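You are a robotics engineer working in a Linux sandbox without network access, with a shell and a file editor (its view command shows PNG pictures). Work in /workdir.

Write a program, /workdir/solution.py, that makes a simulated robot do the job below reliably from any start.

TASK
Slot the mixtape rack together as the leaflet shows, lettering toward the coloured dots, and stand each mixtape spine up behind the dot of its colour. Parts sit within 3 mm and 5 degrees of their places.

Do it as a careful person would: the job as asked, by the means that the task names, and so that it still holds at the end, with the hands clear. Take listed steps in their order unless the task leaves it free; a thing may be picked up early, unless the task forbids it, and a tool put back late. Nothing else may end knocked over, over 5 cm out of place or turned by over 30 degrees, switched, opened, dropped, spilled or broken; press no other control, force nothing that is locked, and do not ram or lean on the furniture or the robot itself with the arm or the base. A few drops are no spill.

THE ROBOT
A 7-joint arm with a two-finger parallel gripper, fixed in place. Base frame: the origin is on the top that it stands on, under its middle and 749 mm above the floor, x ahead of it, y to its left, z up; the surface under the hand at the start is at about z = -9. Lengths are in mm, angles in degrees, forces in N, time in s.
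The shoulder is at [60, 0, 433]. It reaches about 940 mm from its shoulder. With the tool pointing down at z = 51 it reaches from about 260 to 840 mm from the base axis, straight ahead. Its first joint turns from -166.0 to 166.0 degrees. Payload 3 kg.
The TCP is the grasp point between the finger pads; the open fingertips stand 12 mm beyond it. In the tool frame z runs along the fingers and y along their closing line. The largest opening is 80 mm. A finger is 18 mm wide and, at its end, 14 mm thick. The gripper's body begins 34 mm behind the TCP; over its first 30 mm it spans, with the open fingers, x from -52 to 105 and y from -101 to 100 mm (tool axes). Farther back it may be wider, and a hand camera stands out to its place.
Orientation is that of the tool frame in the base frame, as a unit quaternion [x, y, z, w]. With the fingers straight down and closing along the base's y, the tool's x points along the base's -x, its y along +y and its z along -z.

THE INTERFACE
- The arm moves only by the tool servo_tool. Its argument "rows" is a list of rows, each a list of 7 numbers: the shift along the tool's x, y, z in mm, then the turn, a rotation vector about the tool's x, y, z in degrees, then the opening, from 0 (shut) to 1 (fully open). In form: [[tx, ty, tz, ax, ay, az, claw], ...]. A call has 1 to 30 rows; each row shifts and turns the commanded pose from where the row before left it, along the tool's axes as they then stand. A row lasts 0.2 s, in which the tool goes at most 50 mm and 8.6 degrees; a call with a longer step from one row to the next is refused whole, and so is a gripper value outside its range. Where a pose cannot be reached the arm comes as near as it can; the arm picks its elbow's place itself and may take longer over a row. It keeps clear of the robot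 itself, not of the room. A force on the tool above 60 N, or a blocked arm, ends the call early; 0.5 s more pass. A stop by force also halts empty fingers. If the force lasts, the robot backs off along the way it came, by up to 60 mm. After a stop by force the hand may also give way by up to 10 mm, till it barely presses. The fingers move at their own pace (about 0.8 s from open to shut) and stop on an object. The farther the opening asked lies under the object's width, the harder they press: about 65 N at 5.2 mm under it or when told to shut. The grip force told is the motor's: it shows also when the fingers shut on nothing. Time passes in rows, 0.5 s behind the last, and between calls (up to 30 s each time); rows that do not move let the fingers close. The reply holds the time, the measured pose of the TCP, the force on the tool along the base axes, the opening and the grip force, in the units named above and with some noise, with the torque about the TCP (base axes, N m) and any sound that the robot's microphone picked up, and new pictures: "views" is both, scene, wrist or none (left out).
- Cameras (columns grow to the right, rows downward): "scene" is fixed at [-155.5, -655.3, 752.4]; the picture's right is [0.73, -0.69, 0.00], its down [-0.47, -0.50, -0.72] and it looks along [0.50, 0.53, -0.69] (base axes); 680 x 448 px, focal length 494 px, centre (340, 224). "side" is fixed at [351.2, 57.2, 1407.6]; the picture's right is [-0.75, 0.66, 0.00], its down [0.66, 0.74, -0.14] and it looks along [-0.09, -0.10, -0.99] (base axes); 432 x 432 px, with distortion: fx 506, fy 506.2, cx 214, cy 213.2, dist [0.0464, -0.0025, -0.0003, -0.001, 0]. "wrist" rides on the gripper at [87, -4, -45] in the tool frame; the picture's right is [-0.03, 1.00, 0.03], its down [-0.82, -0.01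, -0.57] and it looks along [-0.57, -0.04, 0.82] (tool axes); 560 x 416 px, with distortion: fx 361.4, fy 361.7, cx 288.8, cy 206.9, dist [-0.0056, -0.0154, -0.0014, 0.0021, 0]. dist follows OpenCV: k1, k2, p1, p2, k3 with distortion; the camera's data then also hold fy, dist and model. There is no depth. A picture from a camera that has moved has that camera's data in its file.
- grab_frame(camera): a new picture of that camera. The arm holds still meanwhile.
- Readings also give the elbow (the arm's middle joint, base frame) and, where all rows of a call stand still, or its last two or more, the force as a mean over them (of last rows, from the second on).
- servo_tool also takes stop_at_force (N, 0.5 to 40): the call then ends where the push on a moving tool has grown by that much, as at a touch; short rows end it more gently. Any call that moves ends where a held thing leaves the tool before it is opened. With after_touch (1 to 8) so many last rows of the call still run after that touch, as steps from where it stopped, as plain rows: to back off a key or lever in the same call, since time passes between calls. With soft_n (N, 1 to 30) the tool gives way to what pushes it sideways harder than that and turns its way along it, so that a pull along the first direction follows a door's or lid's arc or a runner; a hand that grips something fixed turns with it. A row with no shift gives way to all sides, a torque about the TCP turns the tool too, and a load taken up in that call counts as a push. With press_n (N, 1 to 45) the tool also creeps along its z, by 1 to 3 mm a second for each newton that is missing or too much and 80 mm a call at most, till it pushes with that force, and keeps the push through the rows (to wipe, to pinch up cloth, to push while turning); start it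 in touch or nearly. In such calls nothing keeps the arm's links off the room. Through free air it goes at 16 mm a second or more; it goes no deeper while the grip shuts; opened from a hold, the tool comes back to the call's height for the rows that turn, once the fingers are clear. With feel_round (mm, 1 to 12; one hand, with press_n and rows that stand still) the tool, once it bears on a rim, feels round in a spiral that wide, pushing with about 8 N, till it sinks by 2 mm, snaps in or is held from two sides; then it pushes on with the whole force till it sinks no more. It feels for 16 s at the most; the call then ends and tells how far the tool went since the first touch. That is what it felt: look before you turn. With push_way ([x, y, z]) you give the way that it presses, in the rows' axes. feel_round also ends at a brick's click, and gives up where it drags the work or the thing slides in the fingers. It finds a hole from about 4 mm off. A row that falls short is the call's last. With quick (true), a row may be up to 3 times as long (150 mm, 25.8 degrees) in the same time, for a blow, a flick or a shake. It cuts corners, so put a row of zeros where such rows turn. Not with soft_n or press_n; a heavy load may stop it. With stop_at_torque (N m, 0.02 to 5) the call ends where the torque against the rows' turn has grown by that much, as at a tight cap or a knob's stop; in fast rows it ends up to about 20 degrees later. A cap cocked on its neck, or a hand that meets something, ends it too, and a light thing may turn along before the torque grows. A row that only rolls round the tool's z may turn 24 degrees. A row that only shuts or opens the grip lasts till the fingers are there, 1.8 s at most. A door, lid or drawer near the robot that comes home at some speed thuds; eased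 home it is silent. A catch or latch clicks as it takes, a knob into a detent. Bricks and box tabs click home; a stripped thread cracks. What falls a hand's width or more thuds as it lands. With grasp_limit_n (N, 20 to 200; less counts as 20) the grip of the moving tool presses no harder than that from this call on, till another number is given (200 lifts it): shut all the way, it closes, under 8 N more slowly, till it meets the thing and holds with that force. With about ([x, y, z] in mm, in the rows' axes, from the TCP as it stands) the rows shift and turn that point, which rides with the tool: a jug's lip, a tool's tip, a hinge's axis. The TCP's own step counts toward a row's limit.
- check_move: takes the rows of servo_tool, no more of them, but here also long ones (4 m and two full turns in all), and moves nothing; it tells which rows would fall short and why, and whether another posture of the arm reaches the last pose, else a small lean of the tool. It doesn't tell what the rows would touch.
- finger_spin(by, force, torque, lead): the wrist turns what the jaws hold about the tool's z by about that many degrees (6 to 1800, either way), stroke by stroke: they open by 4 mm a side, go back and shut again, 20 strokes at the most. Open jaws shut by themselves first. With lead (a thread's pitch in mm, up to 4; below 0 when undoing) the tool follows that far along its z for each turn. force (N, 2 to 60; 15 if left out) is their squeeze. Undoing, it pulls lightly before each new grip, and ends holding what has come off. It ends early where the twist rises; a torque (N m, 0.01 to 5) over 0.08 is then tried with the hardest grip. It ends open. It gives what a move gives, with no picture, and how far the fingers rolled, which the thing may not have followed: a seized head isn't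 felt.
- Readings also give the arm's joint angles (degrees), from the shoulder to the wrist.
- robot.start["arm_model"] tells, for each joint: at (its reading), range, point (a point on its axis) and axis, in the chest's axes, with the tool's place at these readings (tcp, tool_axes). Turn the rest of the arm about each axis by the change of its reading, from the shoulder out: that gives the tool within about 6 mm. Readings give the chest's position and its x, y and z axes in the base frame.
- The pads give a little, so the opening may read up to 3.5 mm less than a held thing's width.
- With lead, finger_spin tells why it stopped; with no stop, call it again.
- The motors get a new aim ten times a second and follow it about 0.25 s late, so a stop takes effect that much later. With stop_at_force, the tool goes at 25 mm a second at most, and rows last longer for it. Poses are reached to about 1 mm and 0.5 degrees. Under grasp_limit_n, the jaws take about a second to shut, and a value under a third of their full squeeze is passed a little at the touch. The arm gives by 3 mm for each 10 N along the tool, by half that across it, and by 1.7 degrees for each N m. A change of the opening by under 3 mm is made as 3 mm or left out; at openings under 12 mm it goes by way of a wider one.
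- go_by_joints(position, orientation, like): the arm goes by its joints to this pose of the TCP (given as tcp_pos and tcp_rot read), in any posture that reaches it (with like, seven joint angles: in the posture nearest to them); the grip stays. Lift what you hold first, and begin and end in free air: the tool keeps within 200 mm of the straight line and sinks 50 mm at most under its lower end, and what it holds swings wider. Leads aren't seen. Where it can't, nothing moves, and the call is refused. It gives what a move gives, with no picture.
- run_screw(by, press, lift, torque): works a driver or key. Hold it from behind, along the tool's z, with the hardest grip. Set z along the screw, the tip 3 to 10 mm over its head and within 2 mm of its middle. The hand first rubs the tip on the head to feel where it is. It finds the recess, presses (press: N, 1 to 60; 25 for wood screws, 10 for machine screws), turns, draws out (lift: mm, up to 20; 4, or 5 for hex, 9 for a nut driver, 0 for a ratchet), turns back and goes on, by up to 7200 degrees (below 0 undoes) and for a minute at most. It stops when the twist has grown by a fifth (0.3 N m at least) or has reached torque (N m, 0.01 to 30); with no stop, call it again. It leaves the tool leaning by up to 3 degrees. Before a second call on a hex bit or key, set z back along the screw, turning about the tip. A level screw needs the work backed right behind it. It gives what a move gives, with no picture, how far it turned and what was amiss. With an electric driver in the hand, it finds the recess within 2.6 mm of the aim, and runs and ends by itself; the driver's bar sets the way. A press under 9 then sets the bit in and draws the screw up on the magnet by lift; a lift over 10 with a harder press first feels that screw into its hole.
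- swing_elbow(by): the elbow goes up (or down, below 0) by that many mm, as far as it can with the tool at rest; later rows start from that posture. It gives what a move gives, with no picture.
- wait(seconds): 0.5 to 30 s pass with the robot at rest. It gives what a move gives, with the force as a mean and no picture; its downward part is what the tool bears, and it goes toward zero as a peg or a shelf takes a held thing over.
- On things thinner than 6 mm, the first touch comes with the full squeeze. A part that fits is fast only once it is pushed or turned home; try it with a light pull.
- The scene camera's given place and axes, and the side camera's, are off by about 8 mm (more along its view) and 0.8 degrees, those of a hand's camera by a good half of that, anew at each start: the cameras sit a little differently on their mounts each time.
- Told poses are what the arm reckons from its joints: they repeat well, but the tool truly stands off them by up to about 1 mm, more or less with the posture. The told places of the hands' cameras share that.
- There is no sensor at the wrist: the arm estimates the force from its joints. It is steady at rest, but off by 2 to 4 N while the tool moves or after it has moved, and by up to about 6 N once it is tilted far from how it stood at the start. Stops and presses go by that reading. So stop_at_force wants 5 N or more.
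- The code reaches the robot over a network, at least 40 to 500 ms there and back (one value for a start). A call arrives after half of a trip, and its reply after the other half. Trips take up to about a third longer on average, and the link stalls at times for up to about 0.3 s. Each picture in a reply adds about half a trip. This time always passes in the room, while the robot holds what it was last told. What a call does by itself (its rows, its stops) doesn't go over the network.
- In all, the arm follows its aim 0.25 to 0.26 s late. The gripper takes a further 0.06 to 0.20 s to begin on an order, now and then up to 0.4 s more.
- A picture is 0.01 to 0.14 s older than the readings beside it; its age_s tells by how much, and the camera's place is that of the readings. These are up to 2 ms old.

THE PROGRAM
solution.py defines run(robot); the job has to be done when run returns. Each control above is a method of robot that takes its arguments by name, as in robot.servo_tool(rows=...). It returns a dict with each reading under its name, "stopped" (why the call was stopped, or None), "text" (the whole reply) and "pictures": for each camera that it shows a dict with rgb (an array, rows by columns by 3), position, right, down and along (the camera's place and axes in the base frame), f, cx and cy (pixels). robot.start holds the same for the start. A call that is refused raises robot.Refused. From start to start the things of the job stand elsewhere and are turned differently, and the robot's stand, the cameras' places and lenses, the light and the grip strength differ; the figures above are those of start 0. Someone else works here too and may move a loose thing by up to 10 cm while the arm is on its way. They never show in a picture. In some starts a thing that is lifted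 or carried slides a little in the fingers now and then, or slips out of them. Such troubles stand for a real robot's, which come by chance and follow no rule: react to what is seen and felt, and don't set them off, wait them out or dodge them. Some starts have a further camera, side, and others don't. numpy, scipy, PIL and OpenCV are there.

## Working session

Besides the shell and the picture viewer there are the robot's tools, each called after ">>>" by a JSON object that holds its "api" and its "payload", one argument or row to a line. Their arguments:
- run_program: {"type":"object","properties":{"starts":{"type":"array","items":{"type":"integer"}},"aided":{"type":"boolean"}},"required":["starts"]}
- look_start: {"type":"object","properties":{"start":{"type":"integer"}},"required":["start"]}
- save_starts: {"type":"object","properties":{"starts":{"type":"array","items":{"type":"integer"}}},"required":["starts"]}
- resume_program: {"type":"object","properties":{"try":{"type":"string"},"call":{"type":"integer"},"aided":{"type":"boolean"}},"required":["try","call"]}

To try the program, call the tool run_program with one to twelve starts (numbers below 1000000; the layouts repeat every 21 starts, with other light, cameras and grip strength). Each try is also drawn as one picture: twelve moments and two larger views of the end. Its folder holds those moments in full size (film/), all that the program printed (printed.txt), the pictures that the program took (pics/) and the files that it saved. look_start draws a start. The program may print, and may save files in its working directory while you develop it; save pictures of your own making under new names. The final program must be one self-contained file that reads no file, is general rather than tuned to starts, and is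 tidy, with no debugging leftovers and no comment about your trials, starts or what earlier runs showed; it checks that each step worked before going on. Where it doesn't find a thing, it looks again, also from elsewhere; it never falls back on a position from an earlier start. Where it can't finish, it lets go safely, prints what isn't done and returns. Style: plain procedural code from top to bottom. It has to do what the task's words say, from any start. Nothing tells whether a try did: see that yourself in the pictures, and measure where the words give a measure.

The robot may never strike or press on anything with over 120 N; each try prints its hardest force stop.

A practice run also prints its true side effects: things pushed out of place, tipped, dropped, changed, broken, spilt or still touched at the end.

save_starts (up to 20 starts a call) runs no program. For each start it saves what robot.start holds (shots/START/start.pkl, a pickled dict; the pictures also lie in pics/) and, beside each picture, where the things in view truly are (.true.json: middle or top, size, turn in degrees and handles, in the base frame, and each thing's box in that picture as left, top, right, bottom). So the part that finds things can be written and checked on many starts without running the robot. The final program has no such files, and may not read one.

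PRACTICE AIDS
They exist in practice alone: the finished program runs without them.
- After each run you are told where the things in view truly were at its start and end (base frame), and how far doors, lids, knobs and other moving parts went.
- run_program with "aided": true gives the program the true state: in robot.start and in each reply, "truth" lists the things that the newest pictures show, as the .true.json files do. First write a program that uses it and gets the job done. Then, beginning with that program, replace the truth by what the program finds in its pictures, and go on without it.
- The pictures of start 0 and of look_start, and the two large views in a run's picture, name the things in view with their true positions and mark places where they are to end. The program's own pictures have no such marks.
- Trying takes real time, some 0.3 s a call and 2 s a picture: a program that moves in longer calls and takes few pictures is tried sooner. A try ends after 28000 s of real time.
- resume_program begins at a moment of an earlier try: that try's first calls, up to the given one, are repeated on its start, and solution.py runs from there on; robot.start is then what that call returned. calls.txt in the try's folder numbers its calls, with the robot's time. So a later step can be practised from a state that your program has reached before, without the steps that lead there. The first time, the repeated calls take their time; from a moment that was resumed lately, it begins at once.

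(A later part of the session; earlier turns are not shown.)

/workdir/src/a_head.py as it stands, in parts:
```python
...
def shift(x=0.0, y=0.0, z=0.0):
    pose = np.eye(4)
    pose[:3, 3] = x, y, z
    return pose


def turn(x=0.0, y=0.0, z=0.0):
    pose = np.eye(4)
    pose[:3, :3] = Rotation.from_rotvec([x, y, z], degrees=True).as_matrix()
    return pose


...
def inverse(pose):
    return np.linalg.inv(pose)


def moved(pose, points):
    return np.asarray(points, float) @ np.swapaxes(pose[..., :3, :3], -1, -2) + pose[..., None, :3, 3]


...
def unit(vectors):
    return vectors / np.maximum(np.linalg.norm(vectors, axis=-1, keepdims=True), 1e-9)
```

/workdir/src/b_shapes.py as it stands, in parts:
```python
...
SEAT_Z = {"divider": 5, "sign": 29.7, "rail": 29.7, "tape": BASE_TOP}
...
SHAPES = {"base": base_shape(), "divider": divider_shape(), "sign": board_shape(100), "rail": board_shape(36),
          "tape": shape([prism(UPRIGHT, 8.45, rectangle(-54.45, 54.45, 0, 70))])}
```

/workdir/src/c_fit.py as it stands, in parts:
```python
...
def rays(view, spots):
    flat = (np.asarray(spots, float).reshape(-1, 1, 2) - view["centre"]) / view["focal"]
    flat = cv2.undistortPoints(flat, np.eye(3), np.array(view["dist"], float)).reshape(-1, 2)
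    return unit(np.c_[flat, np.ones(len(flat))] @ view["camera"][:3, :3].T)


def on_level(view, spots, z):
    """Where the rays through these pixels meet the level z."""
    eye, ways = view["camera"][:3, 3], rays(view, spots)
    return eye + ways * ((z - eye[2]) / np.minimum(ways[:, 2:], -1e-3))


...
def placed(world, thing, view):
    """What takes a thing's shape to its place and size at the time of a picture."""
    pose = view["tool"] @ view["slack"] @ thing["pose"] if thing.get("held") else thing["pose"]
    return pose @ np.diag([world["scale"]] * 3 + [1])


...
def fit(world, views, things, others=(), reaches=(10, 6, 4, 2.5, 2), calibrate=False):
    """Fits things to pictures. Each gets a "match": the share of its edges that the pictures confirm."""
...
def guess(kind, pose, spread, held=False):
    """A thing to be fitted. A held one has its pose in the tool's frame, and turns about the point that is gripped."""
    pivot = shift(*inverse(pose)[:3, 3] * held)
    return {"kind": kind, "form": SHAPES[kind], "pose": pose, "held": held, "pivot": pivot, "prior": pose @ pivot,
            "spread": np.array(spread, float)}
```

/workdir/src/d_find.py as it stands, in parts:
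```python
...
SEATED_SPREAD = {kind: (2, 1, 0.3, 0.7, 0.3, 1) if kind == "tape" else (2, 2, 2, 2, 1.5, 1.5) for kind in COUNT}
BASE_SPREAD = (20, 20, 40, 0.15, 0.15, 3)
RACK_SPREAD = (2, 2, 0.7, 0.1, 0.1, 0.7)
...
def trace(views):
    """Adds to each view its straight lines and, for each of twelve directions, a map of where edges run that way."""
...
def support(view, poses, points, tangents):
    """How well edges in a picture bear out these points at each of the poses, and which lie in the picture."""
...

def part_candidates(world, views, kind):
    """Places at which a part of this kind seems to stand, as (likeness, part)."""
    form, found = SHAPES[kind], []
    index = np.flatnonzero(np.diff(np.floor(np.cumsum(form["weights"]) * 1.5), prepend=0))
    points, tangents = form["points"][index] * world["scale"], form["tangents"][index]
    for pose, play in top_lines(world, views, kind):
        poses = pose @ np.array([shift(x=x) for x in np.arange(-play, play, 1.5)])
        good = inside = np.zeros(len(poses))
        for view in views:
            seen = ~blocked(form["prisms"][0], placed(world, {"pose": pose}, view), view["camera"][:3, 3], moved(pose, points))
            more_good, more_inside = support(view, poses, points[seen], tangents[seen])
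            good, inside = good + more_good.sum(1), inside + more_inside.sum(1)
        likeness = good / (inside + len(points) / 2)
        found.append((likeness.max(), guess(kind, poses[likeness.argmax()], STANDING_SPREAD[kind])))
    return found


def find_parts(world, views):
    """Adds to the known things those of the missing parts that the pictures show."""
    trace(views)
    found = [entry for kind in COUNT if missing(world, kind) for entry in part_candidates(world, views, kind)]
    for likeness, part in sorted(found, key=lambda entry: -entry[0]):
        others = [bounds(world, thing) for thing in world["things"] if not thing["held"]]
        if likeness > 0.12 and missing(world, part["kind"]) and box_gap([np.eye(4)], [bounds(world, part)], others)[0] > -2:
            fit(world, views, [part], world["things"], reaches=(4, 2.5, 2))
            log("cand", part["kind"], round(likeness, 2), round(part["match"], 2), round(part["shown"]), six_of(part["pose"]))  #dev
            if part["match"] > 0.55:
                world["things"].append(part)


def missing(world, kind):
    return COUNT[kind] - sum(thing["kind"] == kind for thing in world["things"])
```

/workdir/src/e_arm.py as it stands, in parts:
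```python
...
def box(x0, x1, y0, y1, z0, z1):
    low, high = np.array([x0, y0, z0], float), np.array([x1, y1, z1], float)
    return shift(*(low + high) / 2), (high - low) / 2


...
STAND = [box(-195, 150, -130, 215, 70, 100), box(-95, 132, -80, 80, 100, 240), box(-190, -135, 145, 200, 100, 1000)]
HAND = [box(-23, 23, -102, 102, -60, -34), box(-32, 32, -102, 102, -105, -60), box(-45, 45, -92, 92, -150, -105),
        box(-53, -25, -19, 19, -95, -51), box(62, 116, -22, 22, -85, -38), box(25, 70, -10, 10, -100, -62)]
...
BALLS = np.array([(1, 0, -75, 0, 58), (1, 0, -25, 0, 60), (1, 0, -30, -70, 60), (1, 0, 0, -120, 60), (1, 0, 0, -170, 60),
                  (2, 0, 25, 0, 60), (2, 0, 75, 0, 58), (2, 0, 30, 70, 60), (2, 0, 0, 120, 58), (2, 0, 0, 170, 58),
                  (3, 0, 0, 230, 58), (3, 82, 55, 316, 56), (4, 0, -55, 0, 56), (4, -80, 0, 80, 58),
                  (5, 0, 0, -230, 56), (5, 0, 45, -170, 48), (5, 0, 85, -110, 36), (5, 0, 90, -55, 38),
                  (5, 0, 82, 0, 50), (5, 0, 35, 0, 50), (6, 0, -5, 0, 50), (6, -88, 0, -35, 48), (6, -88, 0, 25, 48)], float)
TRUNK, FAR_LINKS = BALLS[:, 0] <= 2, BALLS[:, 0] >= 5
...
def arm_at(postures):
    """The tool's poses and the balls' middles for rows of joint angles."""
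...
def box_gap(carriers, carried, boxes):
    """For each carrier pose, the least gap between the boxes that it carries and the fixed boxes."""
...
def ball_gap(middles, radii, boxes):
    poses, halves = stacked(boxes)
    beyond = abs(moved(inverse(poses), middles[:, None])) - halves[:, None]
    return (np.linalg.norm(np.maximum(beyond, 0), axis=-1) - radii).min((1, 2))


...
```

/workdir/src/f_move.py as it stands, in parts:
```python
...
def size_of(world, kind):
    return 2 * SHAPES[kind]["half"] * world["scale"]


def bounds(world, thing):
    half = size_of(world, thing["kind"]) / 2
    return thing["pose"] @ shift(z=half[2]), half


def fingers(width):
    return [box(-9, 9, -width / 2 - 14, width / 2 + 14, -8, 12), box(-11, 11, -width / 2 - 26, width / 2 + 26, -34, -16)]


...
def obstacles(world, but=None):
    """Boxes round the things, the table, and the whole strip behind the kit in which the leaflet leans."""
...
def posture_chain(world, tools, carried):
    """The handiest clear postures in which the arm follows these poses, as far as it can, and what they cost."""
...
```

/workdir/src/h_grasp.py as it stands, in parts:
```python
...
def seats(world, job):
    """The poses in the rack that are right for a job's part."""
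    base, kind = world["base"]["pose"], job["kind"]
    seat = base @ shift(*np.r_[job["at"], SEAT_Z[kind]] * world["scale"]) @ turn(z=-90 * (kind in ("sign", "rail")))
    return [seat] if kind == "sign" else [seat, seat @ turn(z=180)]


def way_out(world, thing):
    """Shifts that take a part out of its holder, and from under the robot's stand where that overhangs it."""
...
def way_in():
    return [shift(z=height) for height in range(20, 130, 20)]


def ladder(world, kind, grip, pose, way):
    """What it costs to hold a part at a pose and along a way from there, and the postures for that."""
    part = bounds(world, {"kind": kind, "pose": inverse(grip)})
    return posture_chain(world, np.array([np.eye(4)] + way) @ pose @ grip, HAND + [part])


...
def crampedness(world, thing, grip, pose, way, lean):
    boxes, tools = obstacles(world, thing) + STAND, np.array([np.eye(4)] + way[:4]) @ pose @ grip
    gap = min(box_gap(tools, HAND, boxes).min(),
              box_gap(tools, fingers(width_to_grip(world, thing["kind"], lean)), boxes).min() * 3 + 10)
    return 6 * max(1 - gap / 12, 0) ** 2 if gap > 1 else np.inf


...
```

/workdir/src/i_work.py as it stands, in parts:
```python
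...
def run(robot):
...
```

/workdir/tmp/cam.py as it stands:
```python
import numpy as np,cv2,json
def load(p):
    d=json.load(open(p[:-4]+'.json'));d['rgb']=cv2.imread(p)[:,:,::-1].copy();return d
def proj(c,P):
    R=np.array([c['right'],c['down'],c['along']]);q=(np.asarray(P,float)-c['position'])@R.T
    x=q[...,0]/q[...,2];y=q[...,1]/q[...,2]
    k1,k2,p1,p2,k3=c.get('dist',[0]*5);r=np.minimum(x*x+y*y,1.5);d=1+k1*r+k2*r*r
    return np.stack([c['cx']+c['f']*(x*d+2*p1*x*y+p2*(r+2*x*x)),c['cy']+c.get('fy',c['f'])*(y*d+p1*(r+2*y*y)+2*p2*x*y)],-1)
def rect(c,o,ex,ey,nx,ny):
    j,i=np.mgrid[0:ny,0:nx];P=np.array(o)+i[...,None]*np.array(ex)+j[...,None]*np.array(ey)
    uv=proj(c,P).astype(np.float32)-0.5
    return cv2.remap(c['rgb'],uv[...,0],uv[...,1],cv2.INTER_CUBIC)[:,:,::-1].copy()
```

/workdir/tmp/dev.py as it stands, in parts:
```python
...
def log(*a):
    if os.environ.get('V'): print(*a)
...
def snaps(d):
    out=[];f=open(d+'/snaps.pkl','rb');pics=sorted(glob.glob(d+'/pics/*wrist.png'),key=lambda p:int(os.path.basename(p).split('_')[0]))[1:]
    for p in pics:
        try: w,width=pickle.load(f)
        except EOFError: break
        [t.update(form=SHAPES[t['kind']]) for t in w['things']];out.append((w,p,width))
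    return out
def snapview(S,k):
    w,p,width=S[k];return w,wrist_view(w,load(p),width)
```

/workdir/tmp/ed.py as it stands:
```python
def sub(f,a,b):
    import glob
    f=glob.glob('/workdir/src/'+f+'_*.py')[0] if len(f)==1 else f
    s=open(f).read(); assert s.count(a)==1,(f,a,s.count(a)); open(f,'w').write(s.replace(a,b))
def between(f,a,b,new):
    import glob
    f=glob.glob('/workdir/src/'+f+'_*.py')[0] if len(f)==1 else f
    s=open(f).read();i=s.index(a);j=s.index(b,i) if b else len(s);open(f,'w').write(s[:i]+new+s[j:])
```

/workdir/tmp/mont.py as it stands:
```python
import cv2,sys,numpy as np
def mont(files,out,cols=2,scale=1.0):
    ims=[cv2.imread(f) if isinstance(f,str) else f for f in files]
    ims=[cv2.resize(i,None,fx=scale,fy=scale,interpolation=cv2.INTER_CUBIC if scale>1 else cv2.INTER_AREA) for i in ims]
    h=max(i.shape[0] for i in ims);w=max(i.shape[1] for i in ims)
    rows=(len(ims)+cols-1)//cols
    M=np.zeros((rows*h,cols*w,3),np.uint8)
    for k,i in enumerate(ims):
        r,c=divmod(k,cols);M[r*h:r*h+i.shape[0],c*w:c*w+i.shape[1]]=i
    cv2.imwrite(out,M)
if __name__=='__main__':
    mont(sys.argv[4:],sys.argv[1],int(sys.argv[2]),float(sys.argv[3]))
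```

```bash
cd /workdir && grep "^take tape" runs/024_start62/log.txt; cat > tmp/t9.py <<'EOF'
exec(open('tmp/dev.py').read())
S=snaps('runs/024_start62');w=S[70][0]
P=np.array([[-30.5,3.3,8.5,169.5,-116.1,-14.6,-48.2],[-33.8,10.6,7.0,170.0,-140.7,-1.0,-57.6],[-32.5,13.4,5.4,169.5,-151.7,3.3,-56.0],[27.9,11.6,-39.7,169.1,-136.6,-3.8,-18.8]])
def gaps(P):
    tools,balls=arm_at(P);radii=BALLS[:,4]
    between = np.linalg.norm(balls[:, TRUNK, None] - balls[:, None, FAR_LINKS], axis=-1)
    for k,b in enumerate(STAND): print('stand',k,ball_gap(balls[:, ~TRUNK], radii[~TRUNK],[b]),box_gap(tools,HAND,[b]))
    print(ball_gap(moved(inverse(tools), balls[:, TRUNK]), radii[TRUNK], HAND),(between - radii[TRUNK, None] - radii[FAR_LINKS]).min((1, 2)))
gaps(P)
part=min(w['things'],key=lambda t:np.linalg.norm(t['pose'][:2,3]-[231,-25]));job=dict(kind='tape',at=(0,0))
for off,pitch in itertools.product((-28,-14,0,14,28),(-40,-30,-20,20,30,40)):
  for flip in (0,180):
    grip=shift(off,0,62)@turn(z=flip)@turn(y=180+pitch)
    c=crampedness(w,part,grip,part['pose'],way_out(w,part),0);l,A=ladder(w,'tape',grip,part['pose'],way_out(w,part))
    if l<30: print(off,pitch,flip,round(c,1),round(l,1),len(A),[(round(crampedness(w,part,grip,s,way_in(),0),1),round(ladder(w,'tape',grip,s,way_in())[0],1)) for s in seats(w,job)])
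EOF
python3 tmp/t9.py | sed 's/np.float64//g'
```

```text
take tape [-14.0 0.0 62.2 0.0 180.0 0.0] 0 1 8 3.4
take tape [-7.0 0.0 62.2 0.0 180.0 0.0] 0 1 8 2.8
take tape [-14.0 0.0 62.2 0.0 180.0 0.0] 0 1 8 2.8
take tape [0.0 0.0 62.2 -0.0 -160.0 -0.0] 0 1 8 5.6
take tape [-7.0 0.0 62.2 173.9 -0.0 46.6] 0 0 8 7.0
take tape [-14.0 0.0 62.2 173.9 -0.0 46.6] 0 0 8 8.1
take tape [21.0 0.0 62.2 -0.0 -150.0 -0.0] 0 1 8 9.9
take tape [7.0 0.0 62.2 -0.0 -150.0 -0.0] 0 1 8 9.0
take tape [-28.0 0.0 62.2 -180.0 0.0 0.0] 0 1 5 30.8
take tape [-14.0 0.0 62.2 179.3 -0.0 15.7] 0 0 3 39.1
take tape [-14.0 0.0 62.2 -180.0 0.0 0.0] -6 1 8 30.6
stand 0 [217.1  184.94 167.31 188.18] [103.8   71.08  60.06  81.83]
stand 1 [88.29 72.14 51.14 78.86] [56.42 30.98 18.28  6.75]
stand 2 [198.17 227.27 238.19 208.18] [361.31 320.1  302.95 325.82]
[65.27 49.55 38.35 24.69] [50.72 45.43 37.84 21.39]
-28 -40 180 inf 4.6 9 [(inf, (8.9)), (inf, (0.7))]
-28 -30 180 inf 22.9 5 [(inf, (2.8)), ((3.1), (0.8))]
-28 -20 180 inf 12.5 8 [(inf, (2.2)), ((1.7), (1.8))]
-28 20 0 inf 22.2 5 [((0.0), (2.3)), (0, (0.8))]
-28 30 0 inf 14.6 6 [(inf, (3.2)), (0, (0.4))]
-28 40 0 inf 3.5 9 [(inf, (8.8)), ((1.5), (0.3))]
-14 -40 180 inf 3.0 9 [(inf, (4.1)), ((3.0), (0.7))]
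-14 -30 180 inf 17.1 4 [(inf, (3.2)), ((1.2), (0.8))]
-14 -20 180 inf 13.2 8 [(inf, (2.8)), ((0.1), (1.7))]
-14 20 0 inf 16.8 7 [(inf, (2.8)), (0, (0.9))]
-14 30 0 inf 4.9 9 [(inf, (3.5)), (0, (0.3))]
-14 40 0 inf 2.4 9 [(inf, (4.2)), ((1.5), (0.3))]
0 -40 180 inf 1.1 9 [(inf, (4.3)), ((1.5), (0.7))]
0 -30 180 inf 14.3 5 [(inf, (3.7)), (0, (0.7))]
0 -20 180 inf 15.6 7 [((4.9), (3.1)), (0, (1.3))]
0 20 0 inf 16.1 7 [(inf, (3.1)), (0, (0.5))]
0 30 0 inf 3.2 9 [(inf, (3.7)), (0, (0.3))]
0 40 0 inf 1.0 9 [(inf, (4.5)), ((1.6), (0.3))]
14 -40 180 inf 0.6 9 [(inf, (4.2)), ((1.5), (0.7))]
14 -30 180 inf 4.6 9 [(inf, (4.0)), (0, (0.7))]
14 -20 180 inf 16.4 7 [((4.3), (3.7)), (0, (1.0))]
14 20 0 inf 16.5 7 [(inf, (3.7)), (0, (0.3))]
14 30 0 inf 2.6 9 [(inf, (4.0)), (0, (0.3))]
14 40 0 inf 0.6 9 [(inf, (4.6)), ((1.5), (0.2))]
28 -40 180 inf 1.6 9 [(inf, (4.2)), ((0.2), (0.6))]
28 -30 180 inf 1.4 9 [(inf, (4.3)), (0, (0.7))]
28 -20 180 inf 19.1 6 [(inf, (4.6)), (0, (0.9))]
28 20 0 inf 3.8 9 [(inf, (4.6)), (0, (0.3))]
28 30 0 inf 1.4 9 [(inf, (4.3)), (0, (0.3))]
28 40 0 inf 1.6 9 [(inf, (4.8)), ((0.2), (0.2))]
```

```bash
cd /workdir && for s in 42 44 48; do grep -A5 -m1 "thud" runs/024_start$s/log.txt | grep snap | tr '\n' ' '; echo; done; python3 - <<'EOF'
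exec(open('tmp/dev.py').read())
import subprocess
ims=[]
for s in (42,44,48):
    o=subprocess.run(f'grep -A5 -m1 thud runs/024_start{s}/log.txt | grep snap',shell=True,capture_output=True,text=True).stdout
    S=snaps(f'runs/024_start{s}')
    for l in o.splitlines()[:3]: ims.append(cv2.imread(S[int(l.split()[1])-1][1]))
mont(ims,'tmp/m.png',3,0.85)
EOF
```

```text
 snap 57 t 610.6  snap 58 t 613.5  snap 59 t 618.2 
 snap 75 t 868.4  snap 76 t 871.1  snap 77 t 875.7 
 snap 58 t 816.0  snap 59 t 819.7  snap 60 t 825.0 
```

View /workdir/tmp/m.png

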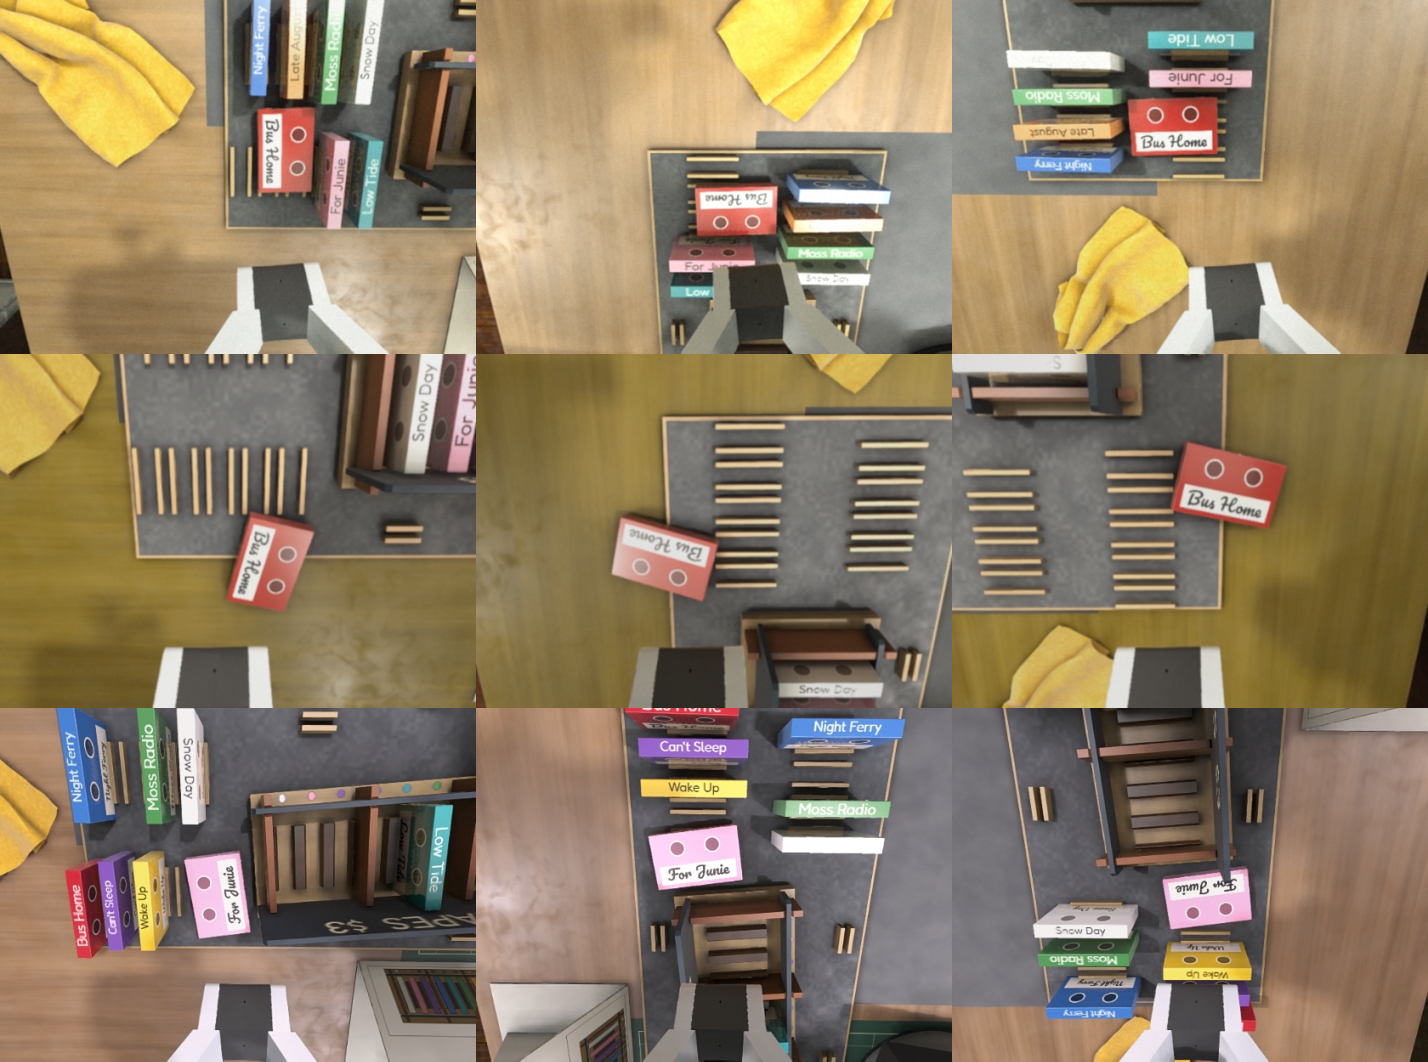

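```bash
cd /workdir && cat > src/h_grasp.py <<'EOF'
# ---------------------------------------------------------------- choosing a grip

GRIP_DEPTH = {"divider": 7, "sign": 8, "rail": 5, "tape": 5}
FINGER_ROOM = {"divider": 14, "sign": 16, "rail": 14, "tape": 5.5}
WAY_IN = [shift(z=height) for height in range(20, 130, 20)]

# The tray, about the base's place on it: its holders and rim as low boxes, and spots between them that are flat.
TRAY = [(-62, 62, 222, 395, 0, 10), (40, 120, -405, -215, 0, 10), (-120, -40, -405, -235, 0, 10),
        (-165, 165, 405, 412, 0, 3), (-165, 165, -412, -405, 0, 3), (158, 165, -412, 412, 0, 3), (-165, -158, -412, 412, 0, 3)]
TRAY += [(x - 13, x + 13, y - 23, y + 23, 0, 15) for x in (-132, 132) for y in (-113, 113)]
FLAT_SPOTS = [(x, y) for x in (-110, 110) for y in (250, 300, 345)] + [(-100, 0), (100, 0), (0, -290), (0, -345)]


def raised(pose, height):
    return shift(z=height) @ pose


def tilt(pose):
    return np.degrees(np.arccos(np.clip(pose[2, 2], -1, 1)))


def seats(world, job):
    """The poses in the rack that are right for a job's part."""
    base, kind = world["base"]["pose"], job["kind"]
    seat = base @ shift(*np.r_[job["at"], SEAT_Z[kind]] * world["scale"]) @ turn(z=-90 * (kind in ("sign", "rail")))
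    return [seat] if kind == "sign" else [seat, seat @ turn(z=180)]


def tray_boxes(world):
    boxes = [box(*np.multiply(limits, world["scale"])) for limits in TRAY]
    return [(world["kit"] @ pose, half) for pose, half in boxes] + world["bad spots"]


def standing_places(world, thing):
    """Poses on the tray's flat spots, with their prices. A part that is far from upright may be stood on end first."""
    length, _, height = size_of(world, thing["kind"])
    stances = [(0, np.eye(4))]
    if tilt(thing["pose"]) > 40 and abs(thing["pose"][2, 0]) < 0.9:
        stances += [(8, shift(z=length / 2) @ turn(y=way) @ shift(z=-height / 2)) for way in (-90, 90)]
    places, boxes = [], obstacles(dict(world, floor=-400), thing) + tray_boxes(world)
    for (x, y), angle, (price, stance) in itertools.product(FLAT_SPOTS, range(0, 360, 30), stances):
        pose = world["kit"] @ shift(x * world["scale"], y * world["scale"]) @ turn(z=angle) @ stance
        gap = box_gap([np.eye(4)], [bounds(world, dict(thing, pose=pose))], boxes)[0]
        if gap > 6:
            places.append((price + 30 / gap + np.linalg.norm((pose - thing["pose"])[:2, 3]) / 300, pose))
    return places


def way_out(world, thing):
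    """Shifts that take a part out of its holder, and from under the robot's stand where that overhangs it."""
    pose, half = bounds(world, thing)
    for aside in (0, -15, 15, -30, 30, -45, 45):
        sideways = unit(np.cross([0, 0, 1], pose[:3, 0])) * aside
        way = [shift(z=18)] + [shift(*sideways + [0, 0, height]) for height in range(20, 150, 20)]
        if box_gap(way[1:], [(pose, half)], STAND).min() > 8:
            return way
    return [shift(z=height) for height in range(20, 150, 20)]


def upright_grips(world, thing, leans):
    """Grips on the faces of a standing part. With a lean, the fingers tip the part about its lower edge as they shut.

    A grip has the tool's pose in the part's frame ("hold"), the part's pose once it is gripped ("from"), the width
    between the fingers then ("span"), and the width that they need to get round it ("round").
    """
    kind = thing["kind"]
    length, thickness, height = size_of(world, kind)
    step, usual = (15, 45) if length > 200 else (7, 16)
    most, grips = int((length / 2 - 18) // step) * step, []
    for offset, flip, pitch, lean in itertools.product(range(-most, most + 1, step), (0, 180), range(-50, 51, 10), leans):
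        depth = GRIP_DEPTH[kind] - (tip_depth(pitch) - tip_depth(0)) * (kind == "rail")
        grips.append({"price": (offset / usual) ** 2 + abs(pitch) / 7 + (pitch / 35) ** 4 + lean ** 2 / 4,
                      "hold": shift(offset, 0, height - depth) @ turn(z=flip) @ turn(y=180 + pitch),
                      "from": thing["pose"] @ turn(x=lean), "span": thickness,
                      "round": thickness + 2 * height * np.radians(abs(lean))})
    return grips


def tip_depth(pitch):
    """How far the lowest corner of a pitched finger lies under the TCP."""
    return 12 * np.cos(np.radians(pitch)) + 9 * abs(np.sin(np.radians(pitch)))


def all_grips(world, thing):
    """Grips on a part that lies anyhow: on its faces from either long edge, and on its long edges from either face."""
    length, thickness, height = size_of(world, thing["kind"])
    sides = [(shift(z=height), thickness, (17, 10), length / 2 - 15), (turn(x=180), thickness, (17, 10), 28)]
    sides += [(shift(0, -side * thickness / 2, height / 2) @ turn(x=90 * side), height, (thickness + 6, thickness - 1.5),
               25 if thing["kind"] == "divider" else 42) for side in (-1, 1) if height < 75]
    grips = []
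    for side, span, depths, most in sides:
        for share, flip, pitch, depth, lean in itertools.product((0, -0.5, 0.5, -1, 1), (0, 180), range(-60, 61, 15), depths,
                                                                 (0, -12, 12, -25, 25)):
            middle = side @ shift(share * most, 0, -depth / 2)
            tip = middle @ shift(z=-depth / 2) @ turn(z=flip) @ turn(y=180 + pitch)
            hold = tip @ shift(9 * np.sign(pitch), 0, -12)
            start = thing["pose"] @ middle @ turn(x=lean) @ inverse(middle)
            slant = 180 - tilt(start @ hold)
            if slant < 80:
                grips.append({"price": (share * most / 35) ** 2 + (slant / 35) ** 2 + (lean / 8) ** 2 + 2 * (depth != depths[0]),
                              "hold": hold, "from": start, "span": span,
                              "round": span + min(span, 2 * depth) * np.radians(abs(lean)) + 2 * depth * np.radians(abs(lean)) * (span < 20)})
    return grips


def ladder(world, kind, hold, pose, way):
    """What it costs to hold a part at a pose and along a way from there, and the postures for that."""
    part = bounds(world, {"kind": kind, "pose": inverse(hold)})
    return posture_chain(world, np.array([np.eye(4)] + way) @ pose @ hold, HAND + [part])


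def crampedness(world, thing, tool, way, width):
    """A price for how near the hand comes to other things on its way; infinite where it would touch them."""
    boxes, tools = obstacles(world, thing) + STAND, np.array([np.eye(4)] + way[:4]) @ tool
    gap = box_gap(tools[:1], fingers(width), boxes + tray_boxes(world))[0] * 3 + 7
    for some in (tools[:1], tools[1:]):
        if gap > 1:
            gap = min(gap, box_gap(some, HAND, boxes).min(), box_gap(some, fingers(width), boxes).min() * 3 + 10)
    return 6 * max(1 - gap / 12, 0) ** 2 if gap > 1 else np.inf


def best_move(world, thing, grips, goals, refused=()):
    """The cheapest grip that takes a part to one of the goals, each a (price, pose), or None.

    The grip comes back with its whole "price", the number of its "goal" and the "way" out of the part's place.
    """
    kind, way, best, patience = thing["kind"], way_out(world, thing), {"price": np.inf}, 150
    own = [bounds(world, dict(thing, pose=np.eye(4)))]
    for grip in sorted(grips, key=lambda grip: grip["price"]):
        hold, price = grip["hold"], grip["price"] + min(price for price, _ in goals)
        if price > best["price"] or patience < 0:
            break
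        if any(np.allclose(hold, other) for other in refused) or box_gap([hold], HAND, own)[0] < 2:
            continue
        price += crampedness(world, thing, grip["from"] @ hold, way, grip["round"])
        cost, leaving = ladder(world, kind, hold, grip["from"], way) if price < best["price"] else (np.inf, [])
        price += cost - min(price for price, _ in goals)
        for number in np.argsort([price for price, _ in goals]):
            total = price + goals[number][0]
            if total < best["price"]:
                total += crampedness(world, thing, goals[number][1] @ hold, WAY_IN, grip["span"])
            if total < best["price"]:
                patience -= best["price"] < 25
                cost, arriving = ladder(world, kind, hold, goals[number][1], WAY_IN)
                total += cost + (np.linalg.norm(leaving[-1] - arriving[-1]) / 200 if len(arriving) > 3 else np.inf)
            if total < best["price"]:
                best = dict(grip, price=total, goal=number, way=way)
    return best if "goal" in best else None


def move_to_seat(world, thing, job):
    goals = [(0, seat) for seat in seats(world, job)]
    for leans in ((0,), (-3, 3, -6, 6)) if tilt(thing["pose"]) < 20 else ():
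        move = best_move(world, thing, upright_grips(world, thing, leans), goals, job["failed grips"])
        if move:
            return move
    return None


EOF
python3 - <<'EOF'
exec(open('tmp/ed.py').read())
sub('e','box(-23, 23, -102, 102, -60, -34)','box(-27, 27, -102, 102, -60, -34)')
sub('h','''"round": span + min(span, 2 * depth) * np.radians(abs(lean)) + 2 * depth * np.radians(abs(lean)) * (span < 20)})''','''"round": span + (depth + 6) * np.radians(abs(lean))})''')
sub('h','''"span": span,
                              "round"''','''"span": span, "round"''')
sub('d','def find_parts(world, views):','def find_parts(world, views, least):')
sub('d','those of the missing parts that the pictures show."""','those of the missing parts that the pictures show standing."""')
sub('d','if part["match"] > 0.55:','if part["match"] > least:')
sub('d','def missing(world','''def lines_in_space(world, views, middle):
    """Straight edges near a point on which the pictures agree and which belong to no known thing, as pairs of ends."""
    sights = [rays(view, view["lines"][np.linalg.norm(np.diff(view["lines"], axis=1)[:, 0], axis=1) > 22]).reshape(-1, 2, 3)
              for view in views]
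    found = [np.zeros((0, 2, 3))]
    for (one, ways), (other, others) in itertools.permutations(zip(views, sights), 2):
        eye, other_eye = one["camera"][:3, 3], other["camera"][:3, 3]
        planes = unit(np.cross(others[:, 0], others[:, 1]))
        depths = (planes @ (other_eye - eye))[:, None] / (np.einsum("nkc,mc->nmk", ways, planes) + 1e-9)
        ends = eye + ways[:, None] * depths[..., None]
        near = np.all((abs(ends - [*middle[:2], world["level"] + 75]) < [230, 230, 95]), (2, 3))
        ends, others = ends[near], others[near.nonzero()[1]]
        seen = unit(ends - other_eye)
        off = np.minimum(*(np.linalg.norm(seen - others[:, order], axis=2).sum(1) for order in ([0, 1], [1, 0])))
        found.append(ends[off < 0.7 * np.linalg.norm(seen[:, 0] - seen[:, 1], axis=1)])
    ends = np.concatenate(found)
    spans = ends[:, 1] - ends[:, 0]
    points = ends[:, :1] + spans[:, None] * np.linspace(0.08, 0.92, 10)[:, None]
    good, inside = np.sum([support(view, np.eye(4), points, unit(spans)[:, None]) for view in views], (0, 3))
    known = cKDTree(np.concatenate([moved(placed(world, thing, None), thing["form"]["points"]) for thing in world["things"]]))
    merit = (good - 12) / (inside + 10) * np.linalg.norm(spans, axis=1) ** 0.3 * (np.median(known.query(points)[0], 1) > 2.5)
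    chosen = []
    while len(chosen) < 120 and merit.max(initial=0) > 0:
        best = merit.argmax()
        chosen.append(ends[best])
        beside = np.linalg.norm(np.cross(ends - ends[best, 0], unit(spans[best])), axis=2).max(1)
        merit[(beside < 4) & (np.linalg.norm((ends - ends[best]).mean(1), axis=1) < 25)] = 0
    return chosen


def poses_along(world, kind, ends):
    """Poses that put one of a part's long edges on a line in space, from either end, turned any way about that line."""
    outline, length = SHAPES[kind]["prisms"][0], np.linalg.norm(ends[1] - ends[0])
    line = shift(*ends.mean(0))
    line[:3, :3] = Rotation.align_vectors([ends[1] - ends[0]], [[1, 0, 0]])[0].as_matrix()
    rolls = line @ np.array([turn(z=flip) @ turn(x=roll) for flip in (0, 180) for roll in range(0, 360, 4)])
    poses = [np.zeros((0, 4, 4))]
    for start, end in zip(outline["from"] * world["scale"], outline["to"] * world["scale"]):
        spare = np.linalg.norm(end - start) - length
        if np.linalg.norm(end - start) > 30 and spare > -15:
            edge = (outline["frame"] @ shift(*(start + end) / 2, outline["half"] * world["scale"])
                    @ turn(z=np.degrees(np.arctan2(*(end - start)[::-1]))))
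            poses += [rolls @ shift(x=x) @ inverse(edge) for x in ((1 - spare / 2, spare / 2 - 1) if abs(spare) > 6 else (0,))]
    return np.concatenate(poses)


def find_fallen(world, views, kind, middle):
    """Adds to the known things a part of this kind that lies anyhow near a point, if the pictures show one."""
    points, tangents = few_points(world, kind, 40)
    found = []
    for ends in lines_in_space(world, views, middle):
        poses = poses_along(world, kind, ends)
        poses = poses[moved(poses, points)[..., 2].min(1) > world["level"] - 20]
        if len(poses):
            good, inside = np.sum([support(view, poses, points, tangents) for view in views], (0, 3))
            likeness = good / (inside + len(points))
            found.append((likeness.max(), guess(kind, poses[likeness.argmax()], FALLEN_SPREAD)))
    others = [bounds(world, thing) for thing in world["things"] if thing["kind"] == "tape"] + STAND
    parts = [part for _, part in sorted(found, key=lambda entry: -entry[0])
             if box_gap([np.eye(4)], [bounds(world, part)], others)[0] > -6][:10]
    for part in parts:
        fit(world, [dict(view) for view in views], [part], world["things"], reaches=(8, 5, 3, 2, 2))
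        log("cand fallen", kind, round(part["match"], 2), round(part["shown"]), bounds(world, part)[0][:3, 3], tilt(part["pose"]))  #dev
    best = max(parts, key=lambda part: part["shown"] * (part["match"] - 0.55), default=None)
    if best and best["match"] > 0.68 and best["shown"] > 30:
        world["things"].append(dict(best, fallen=True))


def missing(world''')
sub('d','''def part_candidates(world, views, kind):
    """Places at which a part of this kind seems to stand, as (likeness, part)."""
    form, found = SHAPES[kind], []
    index = np.flatnonzero(np.diff(np.floor(np.cumsum(form["weights"]) * 1.5), prepend=0))
    points, tangents = form["points"][index] * world["scale"], form["tangents"][index]
''','''def few_points(world, kind, count):
    """About so many of the points on a part's edges, and the edges' directions there."""
    form = SHAPES[kind]
    index = np.flatnonzero(np.diff(np.floor(np.cumsum(form["weights"]) * count / form["weights"].sum()), prepend=0))
    return form["points"][index] * world["scale"], form["tangents"][index]


def part_candidates(world, views, kind):
    """Places at which a part of this kind seems to stand, as (likeness, part)."""
    form, found = SHAPES[kind], []
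    points, tangents = few_points(world, kind, 1.5 * form["weights"].sum())
''')
sub('d','BASE_SPREAD = ','FALLEN_SPREAD = (6, 6, 6, 6, 6, 6)\nBASE_SPREAD = ')
sub('g','    find_parts(world, views)\n    world.update','    find_parts(world, views, 0.55)\n    world.update')
EOF
cat > tmp/t10.py <<'EOF'
exec(open('tmp/dev.py').read())
import subprocess
for s in (42,44,48):
    o=subprocess.run(f'grep -A5 -m1 thud runs/024_start{s}/log.txt | grep snap',shell=True,capture_output=True,text=True).stdout
    S=snaps(f'runs/024_start{s}');ks=[int(l.split()[1])-1 for l in o.splitlines()[:3]]
    views=[snapview(S,k)[1] for k in ks];w=S[ks[0]][0];trace(views);t0=time.time()
    find_fallen(w,views,'tape',w['trouble at'] if 'trouble at' in w else on_level(views[0],[[288,207]],30)[0]);print(time.time()-t0)
EOF
V=1 python3 tmp/t10.py
```

```text
cand fallen tape 0.84 87 [ 288.82 -418.57   18.8 ] 98.61575837751454
cand fallen tape 0.96 88 [ 288.55 -419.17   19.53] 89.7153774951113
cand fallen tape 0.84 87 [ 288.83 -418.56   18.84] 98.7513498732983
cand fallen tape 0.94 88 [ 288.8  -417.52   20.36] 90.57217701626105
cand fallen tape 0.94 88 [ 288.81 -417.54   20.28] 89.75671038638717
cand fallen tape 0.65 95 [ 341.45 -464.84   -3.55] 93.86074737971497
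cand fallen tape 0.59 80 [ 363.77 -453.64   -8.59] 83.56818413373716
cand fallen tape 0.6 34 [ 201.45 -732.67   31.13] 81.43054536374014
cand fallen tape 0.96 88 [ 288.56 -419.18   19.45] 89.68490973406847
cand fallen tape 0.64 88 [ 294.13 -454.34    4.64] 107.66018747899535
1.9953536987304688
cand fallen tape 0.87 113 [ 222.51 -538.07    8.44] 88.89639482413573
cand fallen tape 0.91 113 [ 220.96 -539.21   10.06] 88.52346612303262
cand fallen tape 0.87 113 [ 222.51 -538.07    8.46] 88.90657294078079
cand fallen tape 0.86 112 [ 222.54 -538.08    8.36] 88.91118544243214
cand fallen tape 0.86 112 [ 222.54 -538.07    8.37] 88.92527672839599
cand fallen tape 0.87 112 [ 222.53 -538.08    8.42] 88.9052144819784
cand fallen tape 0.91 113 [ 220.97 -539.19   10.04] 88.52567980885335
cand fallen tape 0.91 113 [ 220.97 -539.2    10.06] 88.54346132492039
cand fallen tape 0.63 93 [ 133.6  -509.98   11.68] 91.13121644227253
cand fallen tape 0.75 95 [ 100.73 -561.48    3.77] 89.8761397831925
2.7102251052856445
cand fallen tape 0.93 88 [ 433.61 -316.74   27.54] 90.09315646772436
cand fallen tape 0.93 88 [ 433.62 -316.75   27.5 ] 90.02960363064147
cand fallen tape 0.93 88 [ 433.62 -316.74   27.5 ] 89.93397649487116
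cand fallen tape 0.93 88 [ 433.62 -316.75   27.5 ] 89.95582452320113
cand fallen tape 0.93 88 [ 433.62 -316.74   27.5 ] 89.95259415166737
cand fallen tape 0.93 88 [ 433.62 -316.75   27.52] 90.02031824244762
cand fallen tape 0.86 88 [ 433.97 -317.23   26.64] 80.56066028306387
cand fallen tape 0.72 66 [ 294.46 -232.6    49.42] 179.32397209641607
cand fallen tape 0.68 87 [ 434.77 -319.53   22.47] 68.17444825601332
cand fallen tape 0.41 40 [ 218.26 -457.77  109.85] 130.71410395548088
2.740453004837036
```

```bash
cd /workdir && wc -l src/* && cat build.sh && cat src/a_head.py src/b_shapes.py
```

```text
   59 src/a_head.py
   72 src/b_shapes.py
  233 src/c_fit.py
  204 src/d_find.py
  111 src/e_arm.py
  189 src/f_move.py
  235 src/g_survey.py
  158 src/h_grasp.py
  380 src/i_work.py
 1641 total
#!/bin/bash
cd /workdir
if [ "$1" = final ]; then cat src/[a-z]_*.py | grep -v '#dev$' > solution.py; else cat src/[a-z]_*.py tmp/devtail.py > solution.py; fi
python3 -c "import ast;ast.parse(open('solution.py').read())"; python3 -m pyflakes solution.py 2>/dev/null; wc -l solution.py
"""Slots the mixtape rack together and stands each mixtape behind the dot of its colour.

Lengths are in mm and angles in degrees. A pose is a 4 x 4 matrix. A part's own frame has its origin in
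the middle of its lower edge, x along it, y through its thickness and z up. The base has its dots at -x.
"""
import itertools

import cv2
import numpy as np
from scipy.optimize import linear_sum_assignment
from scipy.sparse.csgraph import dijkstra
from scipy.spatial import cKDTree
from scipy.spatial.transform import Rotation


# ---------------------------------------------------------------- poses

def shift(x=0.0, y=0.0, z=0.0):
    pose = np.eye(4)
    pose[:3, 3] = x, y, z
    return pose


def turn(x=0.0, y=0.0, z=0.0):
    pose = np.eye(4)
    pose[:3, :3] = Rotation.from_rotvec([x, y, z], degrees=True).as_matrix()
    return pose


def pose_of(six):
    return shift(*six[:3]) @ turn(*six[3:])


def six_of(pose):
    return np.r_[pose[:3, 3], Rotation.from_matrix(pose[:3, :3]).as_rotvec(degrees=True)]


def inverse(pose):
    return np.linalg.inv(pose)


def moved(pose, points):
    return np.asarray(points, float) @ np.swapaxes(pose[..., :3, :3], -1, -2) + pose[..., None, :3, 3]


def apart(a, b):
    """Distance and angle between two poses."""
    six = six_of(inverse(a) @ b)
    return np.linalg.norm(six[:3]), np.linalg.norm(six[3:])


def heading(pose):
    return np.degrees(np.arctan2(pose[1, 0], pose[0, 0]))


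def unit(vectors):
    return vectors / np.maximum(np.linalg.norm(vectors, axis=-1, keepdims=True), 1e-9)


# ---------------------------------------------------------------- the kit's shapes, up to a scale that is measured

SLOTS = (168.25, 56.1, -56.1, -168.25)
BAYS = tuple(middle + step for middle in (112.17, 0, -112.17) for step in (35, 0, -35))
BASE_TOP, RIB_TOP, DOT_X, NOTCH_X = 21, 33, -71, 61.1
SEAT_Z = {"divider": 5, "sign": 29.7, "rail": 29.7, "tape": BASE_TOP}
UPRIGHT = turn(x=90)
ACROSS = turn(z=90) @ turn(x=90)


def prism(frame, half, *loops):
    """Outlines in a frame's xy plane, drawn out by `half` to both sides."""
    loops = [np.array(loop, float) for loop in loops]
    return {"frame": frame, "half": half, "from": np.concatenate(loops),
            "to": np.concatenate([np.roll(loop, -1, 0) for loop in loops])}


def rectangle(x0, x1, y0, y1):
    return [(x0, y0), (x1, y0), (x1, y1), (x0, y1)]


def mirrored(half_outline):
    return half_outline + [(-x, y) for x, y in reversed(half_outline)]


def notch(middle, half, mouth, floor, bevel=2.5):
    """A notch with a bevelled mouth, as a piece of an outline that runs towards +x."""
    lip = mouth + np.sign(floor - mouth) * bevel
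    return [(middle - half - bevel, mouth), (middle - half, lip), (middle - half, floor),
            (middle + half, floor), (middle + half, lip), (middle + half + bevel, mouth)]


def shape(prisms):
    """Prisms, their bounds, and points spread over their edges."""
    starts, ends = [], []
    for part in prisms:
        a, b = ([moved(part["frame"], np.c_[corners, np.full(len(corners), side * part["half"])]) for side in (-1, 1)]
                for corners in (part["from"], part["to"]))
        starts += [a[0], a[1], a[0]]
        ends += [b[0], b[1], a[1]]
    starts, spans = np.concatenate(starts), np.concatenate(ends) - np.concatenate(starts)
    lengths = np.linalg.norm(spans, axis=1)
    counts = np.where(lengths < 3, 0, np.maximum(3, lengths // 3)).astype(int)
    edge = np.repeat(np.arange(len(counts)), counts)
    along = np.concatenate([np.arange(1, n + 1) / (n + 1) for n in counts])
    return {"prisms": prisms, "points": starts[edge] + spans[edge] * along[:, None], "tangents": unit(spans)[edge],
            "edge": edge, "weights": counts[edge] ** -0.5, "half": np.ptp(starts, axis=0) / 2}


def base_shape():
    plate = prism(shift(z=BASE_TOP / 2), BASE_TOP / 2, rectangle(-79.9, 79.9, -185, 185),
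                  *[rectangle(-35.45, 35.45, y - 4.3, y + 4.3) for y in SLOTS])
    ribs = [((a + b) / 2, 8.25, 6) for a, b in zip(BAYS, BAYS[1:]) if a - b < 36]
    ribs += [(y + side * 8.8, 3, 0.7) for y in SLOTS for side in (-1, 1) if abs(y + side) < SLOTS[0]]
    return shape([plate] + [prism(shift(y=y) @ ACROSS, 40.1, mirrored([(foot, BASE_TOP), (top, RIB_TOP)]))
                            for y, foot, top in ribs])


def divider_shape():
    outline = [(33.5, 0), (35, 1.5), (35, 16), (78, 16), (78, 61)] + notch(NOTCH_X, 3.45, 61, 42.8)[::-1]
    return shape([prism(UPRIGHT, 4, mirrored(outline))])


def board_shape(height):
    notches = notch(SLOTS[1], 4.6, 0, 18.2) + notch(SLOTS[0], 4.6, 0, 18.2)
    return shape([prism(UPRIGHT, 3, mirrored(notches + [(185, 0), (185, height - 4), (181, height)]))])


SHAPES = {"base": base_shape(), "divider": divider_shape(), "sign": board_shape(100), "rail": board_shape(36),
          "tape": shape([prism(UPRIGHT, 8.45, rectangle(-54.45, 54.45, 0, 70))])}
```

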